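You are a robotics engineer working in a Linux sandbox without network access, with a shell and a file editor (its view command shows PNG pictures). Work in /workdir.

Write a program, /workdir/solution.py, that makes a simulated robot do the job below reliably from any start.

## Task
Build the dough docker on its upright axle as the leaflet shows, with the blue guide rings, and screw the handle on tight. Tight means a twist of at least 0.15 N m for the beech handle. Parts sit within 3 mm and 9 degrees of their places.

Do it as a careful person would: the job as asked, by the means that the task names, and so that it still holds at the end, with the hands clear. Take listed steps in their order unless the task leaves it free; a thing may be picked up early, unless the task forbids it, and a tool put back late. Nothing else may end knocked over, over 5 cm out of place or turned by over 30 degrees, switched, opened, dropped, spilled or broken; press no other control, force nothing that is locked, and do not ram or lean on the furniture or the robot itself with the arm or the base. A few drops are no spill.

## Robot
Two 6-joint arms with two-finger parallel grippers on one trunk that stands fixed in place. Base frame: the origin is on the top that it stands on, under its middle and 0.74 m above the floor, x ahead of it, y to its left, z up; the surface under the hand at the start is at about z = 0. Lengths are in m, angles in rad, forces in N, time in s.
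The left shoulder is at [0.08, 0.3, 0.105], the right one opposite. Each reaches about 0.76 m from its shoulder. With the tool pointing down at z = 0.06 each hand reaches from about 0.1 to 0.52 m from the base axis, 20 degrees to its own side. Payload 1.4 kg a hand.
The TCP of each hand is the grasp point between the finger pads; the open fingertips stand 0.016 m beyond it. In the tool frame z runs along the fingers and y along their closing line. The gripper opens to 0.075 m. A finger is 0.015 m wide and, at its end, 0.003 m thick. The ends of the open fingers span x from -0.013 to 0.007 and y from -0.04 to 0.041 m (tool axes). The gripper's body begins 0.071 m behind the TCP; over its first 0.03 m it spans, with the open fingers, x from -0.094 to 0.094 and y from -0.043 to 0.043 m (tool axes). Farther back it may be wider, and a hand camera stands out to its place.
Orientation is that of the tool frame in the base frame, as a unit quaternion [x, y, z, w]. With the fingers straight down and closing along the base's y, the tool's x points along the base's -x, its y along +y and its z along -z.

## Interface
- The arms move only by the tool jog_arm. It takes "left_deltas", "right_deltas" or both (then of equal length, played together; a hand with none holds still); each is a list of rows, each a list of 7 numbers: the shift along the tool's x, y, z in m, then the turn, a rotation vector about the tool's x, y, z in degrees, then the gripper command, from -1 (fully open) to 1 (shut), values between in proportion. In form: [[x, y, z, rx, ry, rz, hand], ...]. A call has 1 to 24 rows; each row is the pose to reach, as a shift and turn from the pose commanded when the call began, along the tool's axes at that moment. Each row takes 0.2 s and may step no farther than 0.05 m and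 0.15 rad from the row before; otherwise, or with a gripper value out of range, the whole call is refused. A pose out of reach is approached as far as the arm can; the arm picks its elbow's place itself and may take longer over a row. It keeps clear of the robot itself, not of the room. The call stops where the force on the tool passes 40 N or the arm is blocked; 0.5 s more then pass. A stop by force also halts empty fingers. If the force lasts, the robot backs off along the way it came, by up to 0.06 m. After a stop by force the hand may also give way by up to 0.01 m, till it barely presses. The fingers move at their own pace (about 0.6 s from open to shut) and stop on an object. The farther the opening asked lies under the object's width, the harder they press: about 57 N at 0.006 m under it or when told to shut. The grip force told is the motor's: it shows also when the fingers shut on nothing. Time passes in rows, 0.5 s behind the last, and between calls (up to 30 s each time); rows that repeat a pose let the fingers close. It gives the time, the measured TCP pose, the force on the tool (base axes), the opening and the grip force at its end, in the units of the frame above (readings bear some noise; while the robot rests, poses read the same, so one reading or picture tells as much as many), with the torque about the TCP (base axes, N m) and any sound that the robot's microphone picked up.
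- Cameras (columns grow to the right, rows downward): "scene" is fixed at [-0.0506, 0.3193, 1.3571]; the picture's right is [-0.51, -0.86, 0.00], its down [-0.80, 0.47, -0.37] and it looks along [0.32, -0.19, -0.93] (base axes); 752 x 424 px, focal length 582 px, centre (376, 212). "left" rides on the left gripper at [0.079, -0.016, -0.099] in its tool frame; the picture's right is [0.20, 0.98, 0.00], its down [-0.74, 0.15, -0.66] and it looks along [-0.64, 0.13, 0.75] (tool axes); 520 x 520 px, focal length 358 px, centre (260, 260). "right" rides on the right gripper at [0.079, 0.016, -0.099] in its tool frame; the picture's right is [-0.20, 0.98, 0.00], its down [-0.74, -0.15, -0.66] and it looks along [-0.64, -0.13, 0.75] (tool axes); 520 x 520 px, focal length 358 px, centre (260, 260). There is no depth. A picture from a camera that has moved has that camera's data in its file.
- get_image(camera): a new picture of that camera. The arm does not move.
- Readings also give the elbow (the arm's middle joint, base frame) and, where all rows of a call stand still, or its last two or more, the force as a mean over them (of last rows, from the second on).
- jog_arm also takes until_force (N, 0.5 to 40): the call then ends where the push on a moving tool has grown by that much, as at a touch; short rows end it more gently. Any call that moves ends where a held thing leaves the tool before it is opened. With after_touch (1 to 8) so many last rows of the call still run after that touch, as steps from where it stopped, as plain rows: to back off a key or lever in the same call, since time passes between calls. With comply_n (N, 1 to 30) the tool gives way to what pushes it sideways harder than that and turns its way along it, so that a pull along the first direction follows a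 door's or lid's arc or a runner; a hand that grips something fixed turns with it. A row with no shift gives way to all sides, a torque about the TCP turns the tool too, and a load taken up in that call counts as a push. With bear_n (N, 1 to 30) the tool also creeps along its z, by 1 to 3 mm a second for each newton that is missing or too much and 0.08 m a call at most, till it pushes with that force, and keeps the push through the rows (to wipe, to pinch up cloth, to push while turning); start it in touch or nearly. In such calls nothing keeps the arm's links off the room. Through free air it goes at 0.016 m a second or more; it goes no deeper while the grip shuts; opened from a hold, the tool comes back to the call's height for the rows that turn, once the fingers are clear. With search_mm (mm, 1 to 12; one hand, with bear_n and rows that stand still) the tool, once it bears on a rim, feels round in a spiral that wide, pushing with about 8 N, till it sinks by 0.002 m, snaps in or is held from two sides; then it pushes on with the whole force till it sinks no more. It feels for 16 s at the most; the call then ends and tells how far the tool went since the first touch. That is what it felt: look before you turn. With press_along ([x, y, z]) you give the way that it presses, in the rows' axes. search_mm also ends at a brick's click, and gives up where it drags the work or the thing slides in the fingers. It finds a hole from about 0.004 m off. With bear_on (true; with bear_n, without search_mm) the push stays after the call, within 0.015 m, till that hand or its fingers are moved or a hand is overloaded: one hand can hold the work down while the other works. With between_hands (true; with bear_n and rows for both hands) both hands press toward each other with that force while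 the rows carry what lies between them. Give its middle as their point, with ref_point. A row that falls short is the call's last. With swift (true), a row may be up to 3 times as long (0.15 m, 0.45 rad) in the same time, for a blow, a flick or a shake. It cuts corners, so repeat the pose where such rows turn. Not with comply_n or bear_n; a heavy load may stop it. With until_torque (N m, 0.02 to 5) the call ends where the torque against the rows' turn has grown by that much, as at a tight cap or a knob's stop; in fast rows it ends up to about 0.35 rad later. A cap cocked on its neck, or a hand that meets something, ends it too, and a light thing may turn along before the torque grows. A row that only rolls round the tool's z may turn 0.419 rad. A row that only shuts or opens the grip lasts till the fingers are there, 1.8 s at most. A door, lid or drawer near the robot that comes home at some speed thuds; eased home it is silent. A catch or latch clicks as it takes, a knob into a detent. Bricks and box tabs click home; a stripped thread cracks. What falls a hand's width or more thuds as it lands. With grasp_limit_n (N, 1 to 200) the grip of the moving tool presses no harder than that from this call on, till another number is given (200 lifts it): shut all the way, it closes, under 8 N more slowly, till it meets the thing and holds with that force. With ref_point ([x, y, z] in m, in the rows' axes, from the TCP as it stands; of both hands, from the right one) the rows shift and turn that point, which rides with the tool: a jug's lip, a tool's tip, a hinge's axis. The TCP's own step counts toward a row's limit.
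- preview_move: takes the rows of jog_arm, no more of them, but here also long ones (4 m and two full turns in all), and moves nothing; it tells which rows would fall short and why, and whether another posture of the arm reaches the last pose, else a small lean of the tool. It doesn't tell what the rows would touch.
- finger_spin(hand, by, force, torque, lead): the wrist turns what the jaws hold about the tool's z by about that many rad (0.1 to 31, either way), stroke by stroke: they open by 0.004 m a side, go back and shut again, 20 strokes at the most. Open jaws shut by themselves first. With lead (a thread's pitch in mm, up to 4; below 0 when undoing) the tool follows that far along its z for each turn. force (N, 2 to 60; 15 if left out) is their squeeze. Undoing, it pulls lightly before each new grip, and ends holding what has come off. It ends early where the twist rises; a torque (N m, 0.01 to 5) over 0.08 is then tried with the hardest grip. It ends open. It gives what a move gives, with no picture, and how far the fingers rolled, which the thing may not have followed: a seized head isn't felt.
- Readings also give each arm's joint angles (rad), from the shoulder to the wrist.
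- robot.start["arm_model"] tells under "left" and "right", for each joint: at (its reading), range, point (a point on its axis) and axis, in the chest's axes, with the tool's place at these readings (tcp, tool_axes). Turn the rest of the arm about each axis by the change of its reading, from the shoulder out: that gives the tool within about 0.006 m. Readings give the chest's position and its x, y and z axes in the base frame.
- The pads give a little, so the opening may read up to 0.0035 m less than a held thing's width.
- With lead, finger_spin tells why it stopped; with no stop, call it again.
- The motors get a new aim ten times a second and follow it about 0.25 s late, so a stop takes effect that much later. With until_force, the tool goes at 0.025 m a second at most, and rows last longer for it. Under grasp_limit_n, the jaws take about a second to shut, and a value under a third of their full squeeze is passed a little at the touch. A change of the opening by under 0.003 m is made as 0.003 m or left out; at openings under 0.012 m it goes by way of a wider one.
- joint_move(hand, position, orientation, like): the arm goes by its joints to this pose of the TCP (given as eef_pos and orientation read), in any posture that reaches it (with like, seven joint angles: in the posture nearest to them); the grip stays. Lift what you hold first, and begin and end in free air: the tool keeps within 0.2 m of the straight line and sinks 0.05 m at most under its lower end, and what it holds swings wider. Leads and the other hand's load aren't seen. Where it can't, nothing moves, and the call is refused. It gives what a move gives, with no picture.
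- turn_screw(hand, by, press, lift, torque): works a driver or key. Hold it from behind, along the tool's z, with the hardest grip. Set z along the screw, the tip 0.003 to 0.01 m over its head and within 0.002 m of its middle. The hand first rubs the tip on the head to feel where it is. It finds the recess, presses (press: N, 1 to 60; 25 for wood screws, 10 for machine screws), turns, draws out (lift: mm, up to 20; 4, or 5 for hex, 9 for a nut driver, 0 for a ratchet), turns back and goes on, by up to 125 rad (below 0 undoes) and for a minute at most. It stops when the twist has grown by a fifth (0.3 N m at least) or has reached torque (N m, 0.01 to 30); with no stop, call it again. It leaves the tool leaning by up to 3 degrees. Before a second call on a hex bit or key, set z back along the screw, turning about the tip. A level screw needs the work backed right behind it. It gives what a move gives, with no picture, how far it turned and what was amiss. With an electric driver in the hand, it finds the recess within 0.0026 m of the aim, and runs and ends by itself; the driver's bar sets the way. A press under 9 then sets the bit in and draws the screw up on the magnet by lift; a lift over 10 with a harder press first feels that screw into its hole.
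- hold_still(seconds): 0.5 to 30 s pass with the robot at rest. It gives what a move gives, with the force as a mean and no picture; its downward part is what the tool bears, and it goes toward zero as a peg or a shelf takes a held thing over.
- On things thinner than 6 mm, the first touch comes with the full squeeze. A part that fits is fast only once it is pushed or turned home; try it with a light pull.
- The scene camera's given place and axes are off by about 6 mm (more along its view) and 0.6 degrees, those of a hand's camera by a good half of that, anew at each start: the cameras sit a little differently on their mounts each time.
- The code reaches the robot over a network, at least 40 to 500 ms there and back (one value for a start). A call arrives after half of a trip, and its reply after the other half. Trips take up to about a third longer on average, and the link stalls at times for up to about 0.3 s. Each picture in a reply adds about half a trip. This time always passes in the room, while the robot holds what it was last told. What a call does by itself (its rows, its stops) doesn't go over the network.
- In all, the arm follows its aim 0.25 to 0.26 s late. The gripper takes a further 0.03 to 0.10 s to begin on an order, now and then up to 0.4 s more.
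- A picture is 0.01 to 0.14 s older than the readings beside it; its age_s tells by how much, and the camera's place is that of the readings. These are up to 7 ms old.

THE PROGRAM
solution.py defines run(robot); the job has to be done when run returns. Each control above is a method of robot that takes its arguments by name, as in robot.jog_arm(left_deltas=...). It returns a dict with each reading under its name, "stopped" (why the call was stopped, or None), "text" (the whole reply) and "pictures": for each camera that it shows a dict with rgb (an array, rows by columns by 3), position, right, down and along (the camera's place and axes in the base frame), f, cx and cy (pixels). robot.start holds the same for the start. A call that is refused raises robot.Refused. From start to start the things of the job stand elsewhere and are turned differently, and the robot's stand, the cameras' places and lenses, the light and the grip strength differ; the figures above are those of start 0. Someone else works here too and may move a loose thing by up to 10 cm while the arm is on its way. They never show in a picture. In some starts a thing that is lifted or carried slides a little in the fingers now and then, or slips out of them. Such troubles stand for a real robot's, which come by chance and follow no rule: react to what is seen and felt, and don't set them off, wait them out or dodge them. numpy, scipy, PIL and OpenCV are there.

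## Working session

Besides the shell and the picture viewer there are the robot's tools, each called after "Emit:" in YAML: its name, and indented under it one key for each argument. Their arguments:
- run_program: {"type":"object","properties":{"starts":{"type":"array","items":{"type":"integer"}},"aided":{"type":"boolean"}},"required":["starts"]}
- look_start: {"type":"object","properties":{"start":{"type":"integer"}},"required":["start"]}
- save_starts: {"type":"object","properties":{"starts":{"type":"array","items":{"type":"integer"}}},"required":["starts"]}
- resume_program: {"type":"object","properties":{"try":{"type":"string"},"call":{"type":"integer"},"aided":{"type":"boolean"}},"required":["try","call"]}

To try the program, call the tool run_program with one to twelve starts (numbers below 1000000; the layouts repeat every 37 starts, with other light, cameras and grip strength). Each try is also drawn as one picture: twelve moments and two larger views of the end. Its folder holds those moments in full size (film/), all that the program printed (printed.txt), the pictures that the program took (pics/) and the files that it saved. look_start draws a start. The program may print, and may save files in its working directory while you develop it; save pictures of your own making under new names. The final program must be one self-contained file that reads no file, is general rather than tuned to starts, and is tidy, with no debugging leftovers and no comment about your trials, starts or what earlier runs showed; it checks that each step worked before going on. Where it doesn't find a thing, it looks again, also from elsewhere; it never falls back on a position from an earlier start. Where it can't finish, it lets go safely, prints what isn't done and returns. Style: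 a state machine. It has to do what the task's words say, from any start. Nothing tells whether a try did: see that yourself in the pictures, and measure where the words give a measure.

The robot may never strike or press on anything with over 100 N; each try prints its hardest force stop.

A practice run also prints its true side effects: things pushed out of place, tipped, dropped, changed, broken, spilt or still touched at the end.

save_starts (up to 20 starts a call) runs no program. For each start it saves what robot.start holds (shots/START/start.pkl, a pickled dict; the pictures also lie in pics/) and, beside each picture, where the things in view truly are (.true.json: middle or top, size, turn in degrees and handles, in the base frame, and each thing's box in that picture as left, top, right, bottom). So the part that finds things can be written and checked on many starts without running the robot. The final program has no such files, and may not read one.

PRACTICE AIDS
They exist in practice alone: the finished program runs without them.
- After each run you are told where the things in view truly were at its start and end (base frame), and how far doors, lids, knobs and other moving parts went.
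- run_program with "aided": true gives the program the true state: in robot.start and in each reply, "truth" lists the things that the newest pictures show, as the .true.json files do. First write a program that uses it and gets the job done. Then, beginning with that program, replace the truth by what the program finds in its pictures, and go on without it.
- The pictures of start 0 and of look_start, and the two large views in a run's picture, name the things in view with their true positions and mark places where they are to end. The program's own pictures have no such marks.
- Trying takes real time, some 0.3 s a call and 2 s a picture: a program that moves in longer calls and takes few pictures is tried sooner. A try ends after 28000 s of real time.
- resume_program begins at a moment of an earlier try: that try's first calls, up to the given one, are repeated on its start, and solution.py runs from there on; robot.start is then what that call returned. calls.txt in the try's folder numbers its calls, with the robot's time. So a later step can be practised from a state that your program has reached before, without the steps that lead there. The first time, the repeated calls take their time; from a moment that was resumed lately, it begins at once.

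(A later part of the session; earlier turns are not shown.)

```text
('blue ring', 2, [-5.6, -4.3], 0.04) ('wheel', 4, [-7.3, -3.8], 0.24) ('blue ring', 8, [-7.3, -5.1], 0.38) ('collar', 4, [-5.8, -4.1], 0.23) ('spacer', 10, [-7.1, -4.9], 0.32) ('red ring', 1, [-5.7, -3.9], 0.0) ('wheel', 5, [-6.8, -5.2], 0.34) ('spacer', 9, [-6.6, -5.0], 0.26) ('red ring', 10, [-6.6, -5.3], 0.31) ('spacer', 1, [-21.7, 3.0], 0.0) ('spacer', 1, [-29.0, -133.3], 0.0) ('wheel', 1, [-6.7, -3.0], 0.0) ('wheel', 1, [-6.8, -3.8], 0.0) ('spacer', 1, [-7.6, -4.3], 0.0) 
[0] stand [0.3438 0.03   0.    ] 4.9257
[0] leaflet [ 0.775  -0.455   0.6199] 1.7717
[0] leaflet [0.5225 0.01   0.1676] 1.7185
t 4.879626750946045
[[418.0, 140.0, 163.0], [332.0, -377.0, 149.0], [339.0, -381.0, 72.0], [416.0, 136.0, 165.0], [419.0, 138.0, 158.0], [423.0, 138.0, 161.0], None, None, [421.0, 140.0, 161.0], [410.0, 136.0, 155.0], [422.0, 140.0, 149.0], [421.0, 140.0, 156.0], [415.0, 135.0, 164.0]] 5.257702589035034
t 1.1695265769958496 [11, 4, 5, 4, 5, 2, 4, 4, 3, 3, 3, 3, 4]
t 1.6588737964630127
[ 0.3 -0.2  0.3  0.6 -0.  -0.3  0.1  0.1 -0.1 -1.3 -0.7  0.1 -0.1 -0.3  0.4 -0.8 -0.3  0.6  1.3  1.2 -1.  -1.7] [-0.7945  1.7032  4.0407]
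('blue ring', 2, [-6.6, 2.4], 0.34) ('wheel', 3, [-7.1, 1.7], 0.21) ('blue ring', 8, [-6.3, 1.4], 0.28) ('collar', 4, [-8.1, 3.3], 0.32) ('spacer', 10, [-7.3, 2.5], 0.22) ('red ring', 2, [-9.0, 2.9], 0.16) ('wheel', 4, [-5.1, 2.2], 0.22) ('spacer', 9, [-7.5, 3.0], 0.27) ('red ring', 9, [-5.8, 2.8], 0.29) ('spacer', 1, [-7.8, 0.6], 0.0) ('wheel', 1, [-8.5, 1.2], 0.0) ('wheel', 1, [16.7, 2.0], 0.0) ('wheel', 1, [-8.7, 2.6], 0.0) 
[0] stand [0.3442 0.032  0.    ] 4.6948
[0] leaflet [ 0.782  -0.4538  0.673 ] 1.7584
[0] leaflet [ 0.553  -0.0194  0.3882] 1.7364
t 4.888780355453491
[[416.0, 146.0, 156.0], [347.0, -367.0, 58.0], [348.0, -370.0, 57.0], [415.0, 146.0, 159.0], [416.0, 146.0, 157.0], [422.0, 147.0, 159.0], None, None, [420.0, 148.0, 159.0], [409.0, 144.0, 155.0], [416.0, 143.0, 162.0], [418.0, 147.0, 157.0], [417.0, 136.0, 175.0]] 5.144056797027588
t 0.8813498020172119 [4, 3, 3, 6, 4, 6, 4, 5, 3, 6, 4, 6, 6]
t 1.5601792335510254
[ 0.4 -0.1  0.   0.5 -0.  -0.4  0.   0.4  0.8 -1.8 -0.7  0.1  0.1  0.   0.6  0.3  1.6  0.4  0.1 -0.8 -1.3 -1.4] [4.6816 1.1614 0.2304]
('blue ring', 7, [-4.5, 2.4], 0.28) ('wheel', 5, [150.1, -11.7], 0.54) ('wheel', 4, [-5.4, 3.4], 0.66) ('collar', 11, [-5.3, 2.9], 0.37) ('red ring', 4, [-4.9, 3.2], 0.72) ('blue ring', 7, [-4.9, 1.9], 0.52) ('spacer', 6, [-27.5, 145.6], 0.28) ('spacer', 10, [68.2, 167.0], 0.29) ('wheel', 4, [-4.8, 3.4], 0.48) ('spacer', 1, [8.1, 19.0], 0.0) ('red ring', 1, [-4.6, 1.2], 0.0) 
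[0] stand [0.3556 0.0378 0.    ] 3.0951
[0] leaflet [ 0.55   -0.0464  0.4468] 2.1846
[0] leaflet [ 0.775  -0.44    0.6423] 1.5090
t 4.489651679992676
[[422.0, 157.0, 169.0], [424.0, 147.0, 161.0], [424.0, 149.0, 159.0], [424.0, 146.0, 158.0], [423.0, 147.0, 160.0], [421.0, 147.0, 163.0], [423.0, 146.0, 161.0], [422.0, 147.0, 156.0], [422.0, 148.0, 161.0], [420.0, 147.0, 157.0], [408.0, 156.0, 195.0], [418.0, 148.0, 158.0], [421.0, 145.0, 157.0]] 4.741433382034302
```

```bash
cd /workdir/dev; ls; wc -l src/*.py; cat src/1_base.py src/2_vision.py
```

```text
a.png
build.py
cams_006_start0.pkl
cams_006_start37.pkl
cams_006_start74.pkl
debug_tail.py
e1.py
e2.py
e3.py
e4.py
exp_base.py
fk2.py
grid.py
kin.py
m1.png
m2.png
mont.py
obs_006_start0.pkl
obs_006_start37.pkl
obs_006_start74.pkl
sol.py
src
survey.py
survey2.py
t1.py
t10.py
t11.py
t12.py
t13.py
t2.py
t3.py
t4.py
t5.py
t6.py
t7.py
t7b.py
t8.py
t9.py
util.py
vis0.py
   93 src/1_base.py
  273 src/2_vision.py
  258 src/3_arm.py
  206 src/4_world.py
  830 total
"""Builds the dough docker on its upright axle and screws its handle on.

The hand cameras find the parts and, from the same pictures, calibrate the arms. The wrists
cannot point straight down as high as the axle's tip, so each part is gripped with a leaning
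hand, and the handle is turned in strokes that swing the whole hand round the axle.
Poses are pairs (position, rotation matrix) in the base frame; lengths are in metres.
"""
from collections import namedtuple
from enum import Enum, auto

import cv2
import numpy as np
from scipy.optimize import least_squares
from scipy.spatial.transform import Rotation

UP = np.array([0.0, 0.0, 1.0])
DEG = np.pi / 180

# span is the width to grip, radius that of the outline which is measured in pictures, and
# feature the mix of red, green and blue in which the part stands out from its surroundings.
Disc = namedtuple("Disc", "span radius height colour feature")
DISCS = {
    "blue ring": Disc(0.056, 0.0278, 0.011, "blue", (-1, 0, 1)),
    "red ring": Disc(0.060, 0.0298, 0.011, "red", (1, -1.3, 0)),
    "wheel": Disc(0.054, 0.02065, 0.014, "white", (-0.3, 0, 1.3)),
    "spacer": Disc(0.024, 0.01195, 0.011, "dark", (-1, -0.3, 0)),
    "collar": Disc(0.021, 0.0105, 0.010, "brass", (0.7, 0.5, -1.9)),
}
STACK = ["blue ring", "wheel", "spacer", "wheel", "spacer", "wheel", "spacer", "wheel", "blue ring", "collar"]
BORE = 0.0056
SEAT_Z, SHOULDER_Z, TIP_Z = 0.077, 0.198, 0.211
SHAFT_RADIUS, TIP_RADIUS = 0.005, 0.004
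HANDLE_LENGTH, HANDLE_RADIUS, FERRULE_LENGTH = 0.072, 0.015, 0.010
LEAFLET_WIDTH, LEAFLET_DEPTH, LEAFLET_RUN, LEAFLET_HEIGHT = 0.42, 0.193, 0.134, 0.265

OPENING = 0.075
FINGER_CORNER = np.array([0.0065, 0.0, 0.016])


class Trouble(Exception):
    """A step cannot be done."""


def rot(vector):
    return Rotation.from_rotvec(vector).as_matrix()


def rotvec(matrix):
    return Rotation.from_matrix(matrix).as_rotvec()


def norm(vector):
    return np.linalg.norm(vector, axis=-1)


def unit(vector):
    return vector / np.maximum(norm(vector), 1e-12)[..., None]


def wrap(angle):
    return (angle + np.pi) % (2 * np.pi) - np.pi


def heading(yaw):
    return np.stack([np.cos(yaw), np.sin(yaw), np.zeros_like(yaw)], -1)


def azimuth(vector):
    return np.arctan2(vector[..., 1], vector[..., 0])


def circle(radius, z=0.0, count=12):
    return radius * heading(np.linspace(0, 2 * np.pi, count, endpoint=False)) + z * UP


def grid(*axes):
    return np.stack(np.meshgrid(*axes, indexing="ij"), -1).reshape(-1, len(axes))


def apply(matrix, vector):
    return np.einsum("...ij,...j->...i", matrix, vector)


def leaning(yaw, lean):
    """The tool pointing down, leant towards the heading yaw, with its closing line level."""
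    yaw, lean = np.broadcast_arrays(yaw, lean)
    return Rotation.from_euler("ZY", np.stack([yaw, -lean], -1)).as_matrix() @ np.diag([-1.0, 1.0, -1.0])


def turn_onto(start, end):
    """The least rotation that takes one unit vector to another."""
    axis = np.cross(start, end)
    return rot(unit(axis) * np.arctan2(norm(axis), start @ end))


# ---------------------------------------------------------------- pictures

def ramp(value, zero, one):
    return np.clip((value - zero) / (one - zero), 0, 1)


class View:
    """One picture, with the calibrated place of its camera and a mask of what the robot hides."""

    def __init__(self, picture, camera):
        self.camera = camera
        self.rgb = picture["rgb"].astype(np.float32)
        self.f, self.centre = picture["f"], np.array([picture["cx"], picture["cy"]])
        axes = np.array([picture["right"], picture["down"], picture["along"]]).T
        self.reading = camera.reading(np.array(picture["position"]), rot(rotvec(axes)))
        self.size = np.array(self.rgb.shape[1::-1])
        self.hidden = np.zeros(self.rgb.shape[:2], np.uint8)
        self.sightings = []
        self.update()

    def update(self):
        position, axes = self.camera.place(self.reading[None], self.camera.errors)
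        self.position, self.axes = position[0], axes[0]

    def project(self, points):
        local = (points - self.position) @ self.axes
        return local[..., :2] / np.maximum(local[..., 2:], 1e-3) * self.f + self.centre

    def ray(self, pixel):
        flat = (pixel - self.centre) / self.f
        return unit(np.concatenate([flat, np.ones_like(flat[..., :1])], -1)) @ self.axes.T

    def at_height(self, pixel, z):
        ray = self.ray(pixel)
        return self.position + ray * (z - self.position[2]) / np.minimum(ray[..., 2:], -1e-3)

    def pixels(self, points):
        """Rows and columns of the points, and whether each lies in the free part of the picture."""
        pixel = self.project(points)
        index = np.clip(pixel, 0, self.size - 1).astype(int)
        where = index[..., 1], index[..., 0]
        return where, (pixel > 2).all(-1) & (pixel < self.size - 2).all(-1) & (self.hidden[where] == 0)

    def hide_spheres(self, centres, radii):
        depth = (centres - self.position) @ self.axes[:, 2]
        for pixel, z, radius in zip(self.project(centres), depth, radii):
            if z > 1.5 * radius:
                cv2.circle(self.hidden, np.round(pixel).astype(int).tolist(), int(self.f * radius / z), 1, -1)

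    def classify(self):
        """Rates each pixel for each colour, measured against the wood of the table top."""
        logs = np.log(cv2.GaussianBlur(self.rgb, (0, 0), 0.6) + 4)
        red, green, blue = logs.transpose(2, 0, 1)
        tones = np.stack([logs.mean(2), red - blue, green - (red + blue) / 2], -1)
        where, free = self.pixels(grid(np.arange(0.1, 0.55, 0.01), np.arange(-0.4, 0.7, 0.01), [0.0]))
        wood = tones[where][free]
        wood = wood[(wood[:, 1] > 0.22) & (wood[:, 1] < 0.7)]
        if len(wood) > 150 or (self.camera.wood is None and len(wood)):
            self.camera.wood = np.median(wood, 0)
        if self.camera.wood is None:
            self.camera.wood = np.median(tones, (0, 1))
        light, warm, lime = (tones - self.camera.wood).transpose(2, 0, 1)
        grey = ramp(warm, -0.08, -0.18) * ramp(warm, -0.75, -0.6)
        colours = {
            "table": ramp(abs(warm), 0.16, 0.09) * ramp(abs(lime), 0.09, 0.05) * ramp(light, -0.8, -0.55),
            "blue": ramp(warm, -0.55, -0.85),
            "red": ramp(lime, -0.18, -0.36),
            "white": grey * ramp(light, -0.02, 0.16),
            "paper": grey * ramp(light, -0.55, -0.3),
            "grey": grey,
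            "dark": ramp(light, -0.3, -0.6) * ramp(warm, 0.1, -0.05) * ramp(warm, -0.8, -0.6),
            "brass": ramp(warm + 2 * lime, 0.3, 0.6) * ramp(lime, -0.02, 0.04),
            "beech": ramp(warm, 0.05, 0.13) * ramp(warm, 0.6, 0.45) * ramp(abs(lime), 0.14, 0.08),
        }
        self.colours = {name: (255 * value).astype(np.uint8) for name, value in colours.items()}

    def share(self, colour, points):
        """The mean rating for a colour over the visible points, and the share that is visible."""
        where, free = self.pixels(points)
        return (self.colours[colour][where] * free).sum(-1) / 255 / np.maximum(free.sum(-1), 1), free.mean(-1)


def profiles(image, pixels, normals, offsets):
    places = (pixels[:, None] + normals[:, None] * offsets[:, None] - 0.5).astype(np.float32)
    return cv2.remap(image, places[..., 0], places[..., 1], cv2.INTER_CUBIC, borderMode=cv2.BORDER_REPLICATE)


def find_edges(image, pixels, normals, reach):
    """Offset and strength of the best edge on each normal: a fall, or in colour pictures any change."""
    offsets = np.arange(-reach - 1, reach + 1.01, 0.5)
    values = profiles(image, pixels, normals, offsets)
    fall, offsets = values[:, :-2] - values[:, 2:], offsets[1:-1]
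    if fall.ndim == 3:
        fall = norm(fall)
    best = np.clip(np.argmax(fall * np.exp(-0.5 * (offsets / reach) ** 2), 1), 1, len(offsets) - 2)
    before, peak, after = (fall[np.arange(len(best)), best + step] for step in (-1, 0, 1))
    shift = np.clip(0.5 * (before - after) / np.minimum(before - 2 * peak + after, -1e-6), -1, 1)
    return offsets[best] + 0.5 * shift, peak


def outward(view, points, tangents, away):
    """Picture normals of a curve in space, signed like the directions 'away'."""
    pixels = view.project(points)
    along = unit(view.project(points + 1e-4 * tangents) - pixels)
    normals = np.stack([along[:, 1], -along[:, 0]], 1)
    return normals * np.sign((normals * (view.project(points + 1e-4 * away) - pixels)).sum(1))[:, None]


def silhouette(view, points, count=72):
    """Evenly spaced points on the outline of a convex body, with their outward picture normals."""
    pixels = view.project(points)
    hull = cv2.convexHull(pixels.astype(np.float32), returnPoints=False)[:, 0]
    hull = np.append(hull, hull[0])
    run = np.append(0, np.cumsum(norm(np.diff(pixels[hull], axis=0))))
    steps = np.linspace(0, run[-1], count, endpoint=False)
    points = np.stack([np.interp(steps, run, points[hull, i]) for i in range(3)], 1)
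    return points, outward(view, points, unit(np.roll(points, -1, 0) - np.roll(points, 1, 0)), points - points.mean(0))


def disc_outline(view, kind, centre, axis):
    """The edges by which a disc is measured: a wheel's upper face and bore, otherwise the silhouette."""
    disc, frame = DISCS[kind], turn_onto(UP, axis)
    if kind == "wheel":
        away = np.vstack([circle(1, count=60), -circle(1, count=24)]) @ frame.T
        radii = np.repeat([disc.radius, -BORE], [60, 24])[:, None]
        points = centre + away * radii + axis * disc.height / 2
        return points, outward(view, points, np.cross(axis, away), away)
    rims = [circle(disc.radius - inset, side * (disc.height / 2 - 0.001 + inset), 60)
            for side in (1, -1) for inset in (0, 0.001)]
    return silhouette(view, centre + np.vstack(rims) @ frame.T)


Fit = namedtuple("Fit", "centre axis quality")


def fit_outline(view, image, outline, centre, axis, moves, reaches=(4, 2.5, 1.5, 1.5)):
    """Moves a body till its outline lies on the picture's edges.

    Each row of moves is one standard deviation of a shift and a turn that the body may make.
    The quality is the share of the visible outline that ends on a clear edge.
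    """
    amounts, start, start_axis = np.zeros(len(moves)), centre, axis
    for reach in reaches:
        points, normals = outline(centre, axis)
        free = view.pixels(points)[1]
        if free.mean() < 0.3:
            return Fit(centre, axis, 0.0)
        points, normals = points[free], normals[free]
        pixels = view.project(points)
        offsets, strength = find_edges(image, pixels, normals, reach)
        moved = points + 1e-3 * (moves[:, None, :3] + np.cross(moves[:, None, 3:], points - centre))
        slopes = 1e3 * ((view.project(moved) - pixels) * normals).sum(-1).T
        weights = trust = np.clip(strength / max(np.median(strength), 3.0), 0, 1.2) ** 2
        for _ in range(5):
            weighted = slopes.T * weights
            step = np.linalg.solve(weighted @ slopes + np.eye(len(moves)), weighted @ offsets - amounts)
            misses = offsets - slopes @ step
            weights = trust / (1 + (misses / (0.3 * reach)) ** 2)
        amounts += step
        centre, axis = start + amounts @ moves[:, :3], rot(amounts @ moves[:, 3:]) @ start_axis
    return Fit(centre, axis, float(np.mean((abs(misses) < 0.8) & (strength > 5))))


def fit_disc(view, kind, centre, axis, moves, **options):
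    image = view.rgb @ np.float32(DISCS[kind].feature)
    return fit_outline(view, image, lambda *pose: disc_outline(view, kind, *pose), centre, axis, moves, **options)


Sighting = namedtuple("Sighting", "view kind z pixel distance")


def sight_discs(view):
    """Finds the discs that lie flat on the table."""
    found = []
    for kind, disc in DISCS.items():
        mask = ((view.colours[disc.colour] > 110) & (view.hidden == 0)).astype(np.uint8)
        mask = cv2.morphologyEx(mask, cv2.MORPH_CLOSE, np.ones((3, 3), np.uint8))
        for blob in cv2.findContours(mask, cv2.RETR_EXTERNAL, cv2.CHAIN_APPROX_SIMPLE)[0]:
            if len(blob) < 5:
                continue
            moments = cv2.moments(cv2.convexHull(blob))
            if moments["m00"] < 8:
                continue
            pixel = np.array([moments["m10"], moments["m01"]]) / moments["m00"] + 0.5
            sighting = sight_disc(view, kind, pixel, moments["m00"])
            if sighting and all(norm(sighting.pixel - other.pixel) > 3 for other in found):
                found.append(sighting)
    return found


def sight_disc(view, kind, pixel, area):
    """Checks a blob for the size, outline and surroundings of a disc on the table."""
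    disc = DISCS[kind]
    if view.ray(pixel)[2] > -0.25:
        return None
    centre = view.at_height(pixel, disc.height * (0.8 if kind == "wheel" else 0.5))
    centre[2] = disc.height / 2
    points = disc_outline(view, kind, centre, UP)[0]
    outline = view.project(points).astype(np.float32)
    if not 0.3 < area / cv2.contourArea(cv2.convexHull(outline)) < 2.6 or view.pixels(points)[1].mean() < 0.85:
        return None
    distance, width = norm(centre - view.position), np.ptp(outline, axis=0).max()
    moves = np.hstack([np.diag([0.01, 0.01, 0.05 * distance]) @ turn_onto(UP, view.ray(pixel)).T, np.zeros((3, 3))])
    fit = fit_disc(view, kind, centre, UP, moves, reaches=(2 + round(width / 10), 2 + round(width / 40), 1.5, 1.5))
    pixel, ranged = view.project(fit.centre), norm(fit.centre - view.position)
    around = view.share("table", centre * [1, 1, 0] + circle(disc.span / 2 + 0.012, count=24))[0]
    inside = view.share(disc.colour, fit.centre + circle(0.75 * disc.radius, 0.4 * disc.height))[0]
    if fit.quality > 0.6 and abs(np.log(ranged / distance)) < 0.16 and around > 0.45 and inside > 0.35:
        return Sighting(view, kind, disc.height / 2, pixel, ranged)
    return None


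def match(views, template, places):
    """Rates places (x, y, yaw) on the table by how well the views show a template's coloured points."""
    turns, total = rot(places[:, 2:] * UP), np.zeros(len(places))
    for view in views:
        rating, visible = np.ones(len(places)), np.ones(len(places), bool)
        for colour, points in template:
            share, seen = view.share(colour, points @ turns.transpose(0, 2, 1) + places[:, None] * [1, 1, 0])
            rating, visible = rating * (0.03 + share), visible & (seen > 0.45)
        total += visible * (rating ** (1 / len(template)) - 0.45)
    return total


def best_match(views, template, places, step):
    """The best of the places, refined on ever finer grids round it, and its rating."""
    best = places[np.argmax(match(views, template, places))]
    for scale in (0.5, 0.2, 0.08):
        places = best + grid(*[np.arange(-2, 3)] * 3) * step * scale
        ratings = match(views, template, places)
        best = places[ratings > ratings.max() - 0.003].mean(0)
    return best, ratings.max()


def on_leaflet(across, rises):
    """Points on a leaflet's face, from the middle of its front edge, with x pointing to its back."""
    return np.array([[LEAFLET_RUN * rise, y, LEAFLET_HEIGHT * rise] for y in across for rise in rises])


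STAND = [("dark", np.vstack([circle(0.022, 0.05, 8), circle(0.026, 0.02, 8)])),
         ("dark", circle(0.036, 0.005, 8)),
         ("beech", circle(0.006, 0.058, 4)),
         ("grey", circle(0.009, SEAT_Z - 0.002, 6)),
         ("table", circle(0.08, 0.0, 12))]
LEAFLET = [("paper", on_leaflet(np.linspace(-0.19, 0.19, 9), [0.04])),
           ("paper", on_leaflet([-0.2, -0.1, 0, 0.1, 0.2], [0.35, 0.65, 0.95])),
           ("table", grid([-0.02], np.linspace(-0.2, 0.2, 9), [0.0])),
           ("table", grid([0.0, 0.03], [-0.235, 0.235], [0.0]))]
HANDLE = [("beech", grid([-0.015, -0.005, 0.005, 0.015, 0.025, 0.032], [-0.009, 0, 0.009], [0.019])),
          ("grey", np.array([[-0.032, y, z] for y, z in [(0, 0.029), (-0.01, 0.025), (0.01, 0.025)]])),
          ("table", np.vstack([grid([-0.03, -0.01, 0.01, 0.03], [-0.021, 0.021], [0.015]),
                               grid([-0.048, 0.048], [-0.007, 0.007], [0.015])]))]


def sight_handle(view, avoid):
    """Finds the lying handle: its middle and its heading from the ferrule, or None."""
    mask = cv2.morphologyEx(((view.colours["beech"] > 128) & (view.hidden == 0)).astype(np.uint8),
                            cv2.MORPH_OPEN, np.ones((3, 3), np.uint8))
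    best, best_rating = None, 0.2
    _, _, stats, middles = cv2.connectedComponentsWithStats(mask)
    for area, pixel in zip(stats[1:, cv2.CC_STAT_AREA], middles[1:]):
        centre = view.at_height(pixel, HANDLE_RADIUS)
        size = area * (norm(centre - view.position) / view.f) ** 2
        if view.ray(pixel)[2] > -0.3 or not 3e-4 < size < 4e-3 or (avoid is not None and norm(centre[:2] - avoid) < 0.06):
            continue
        shifts = np.arange(-0.012, 0.013, 0.004)
        places = grid(shifts + centre[0], shifts + centre[1], np.arange(0, 360, 12) * DEG)
        place, rating = best_match([view], HANDLE, places, np.array([0.004, 0.004, 10 * DEG]))
        if rating > best_rating:
            best, best_rating = place, rating
    return best
```

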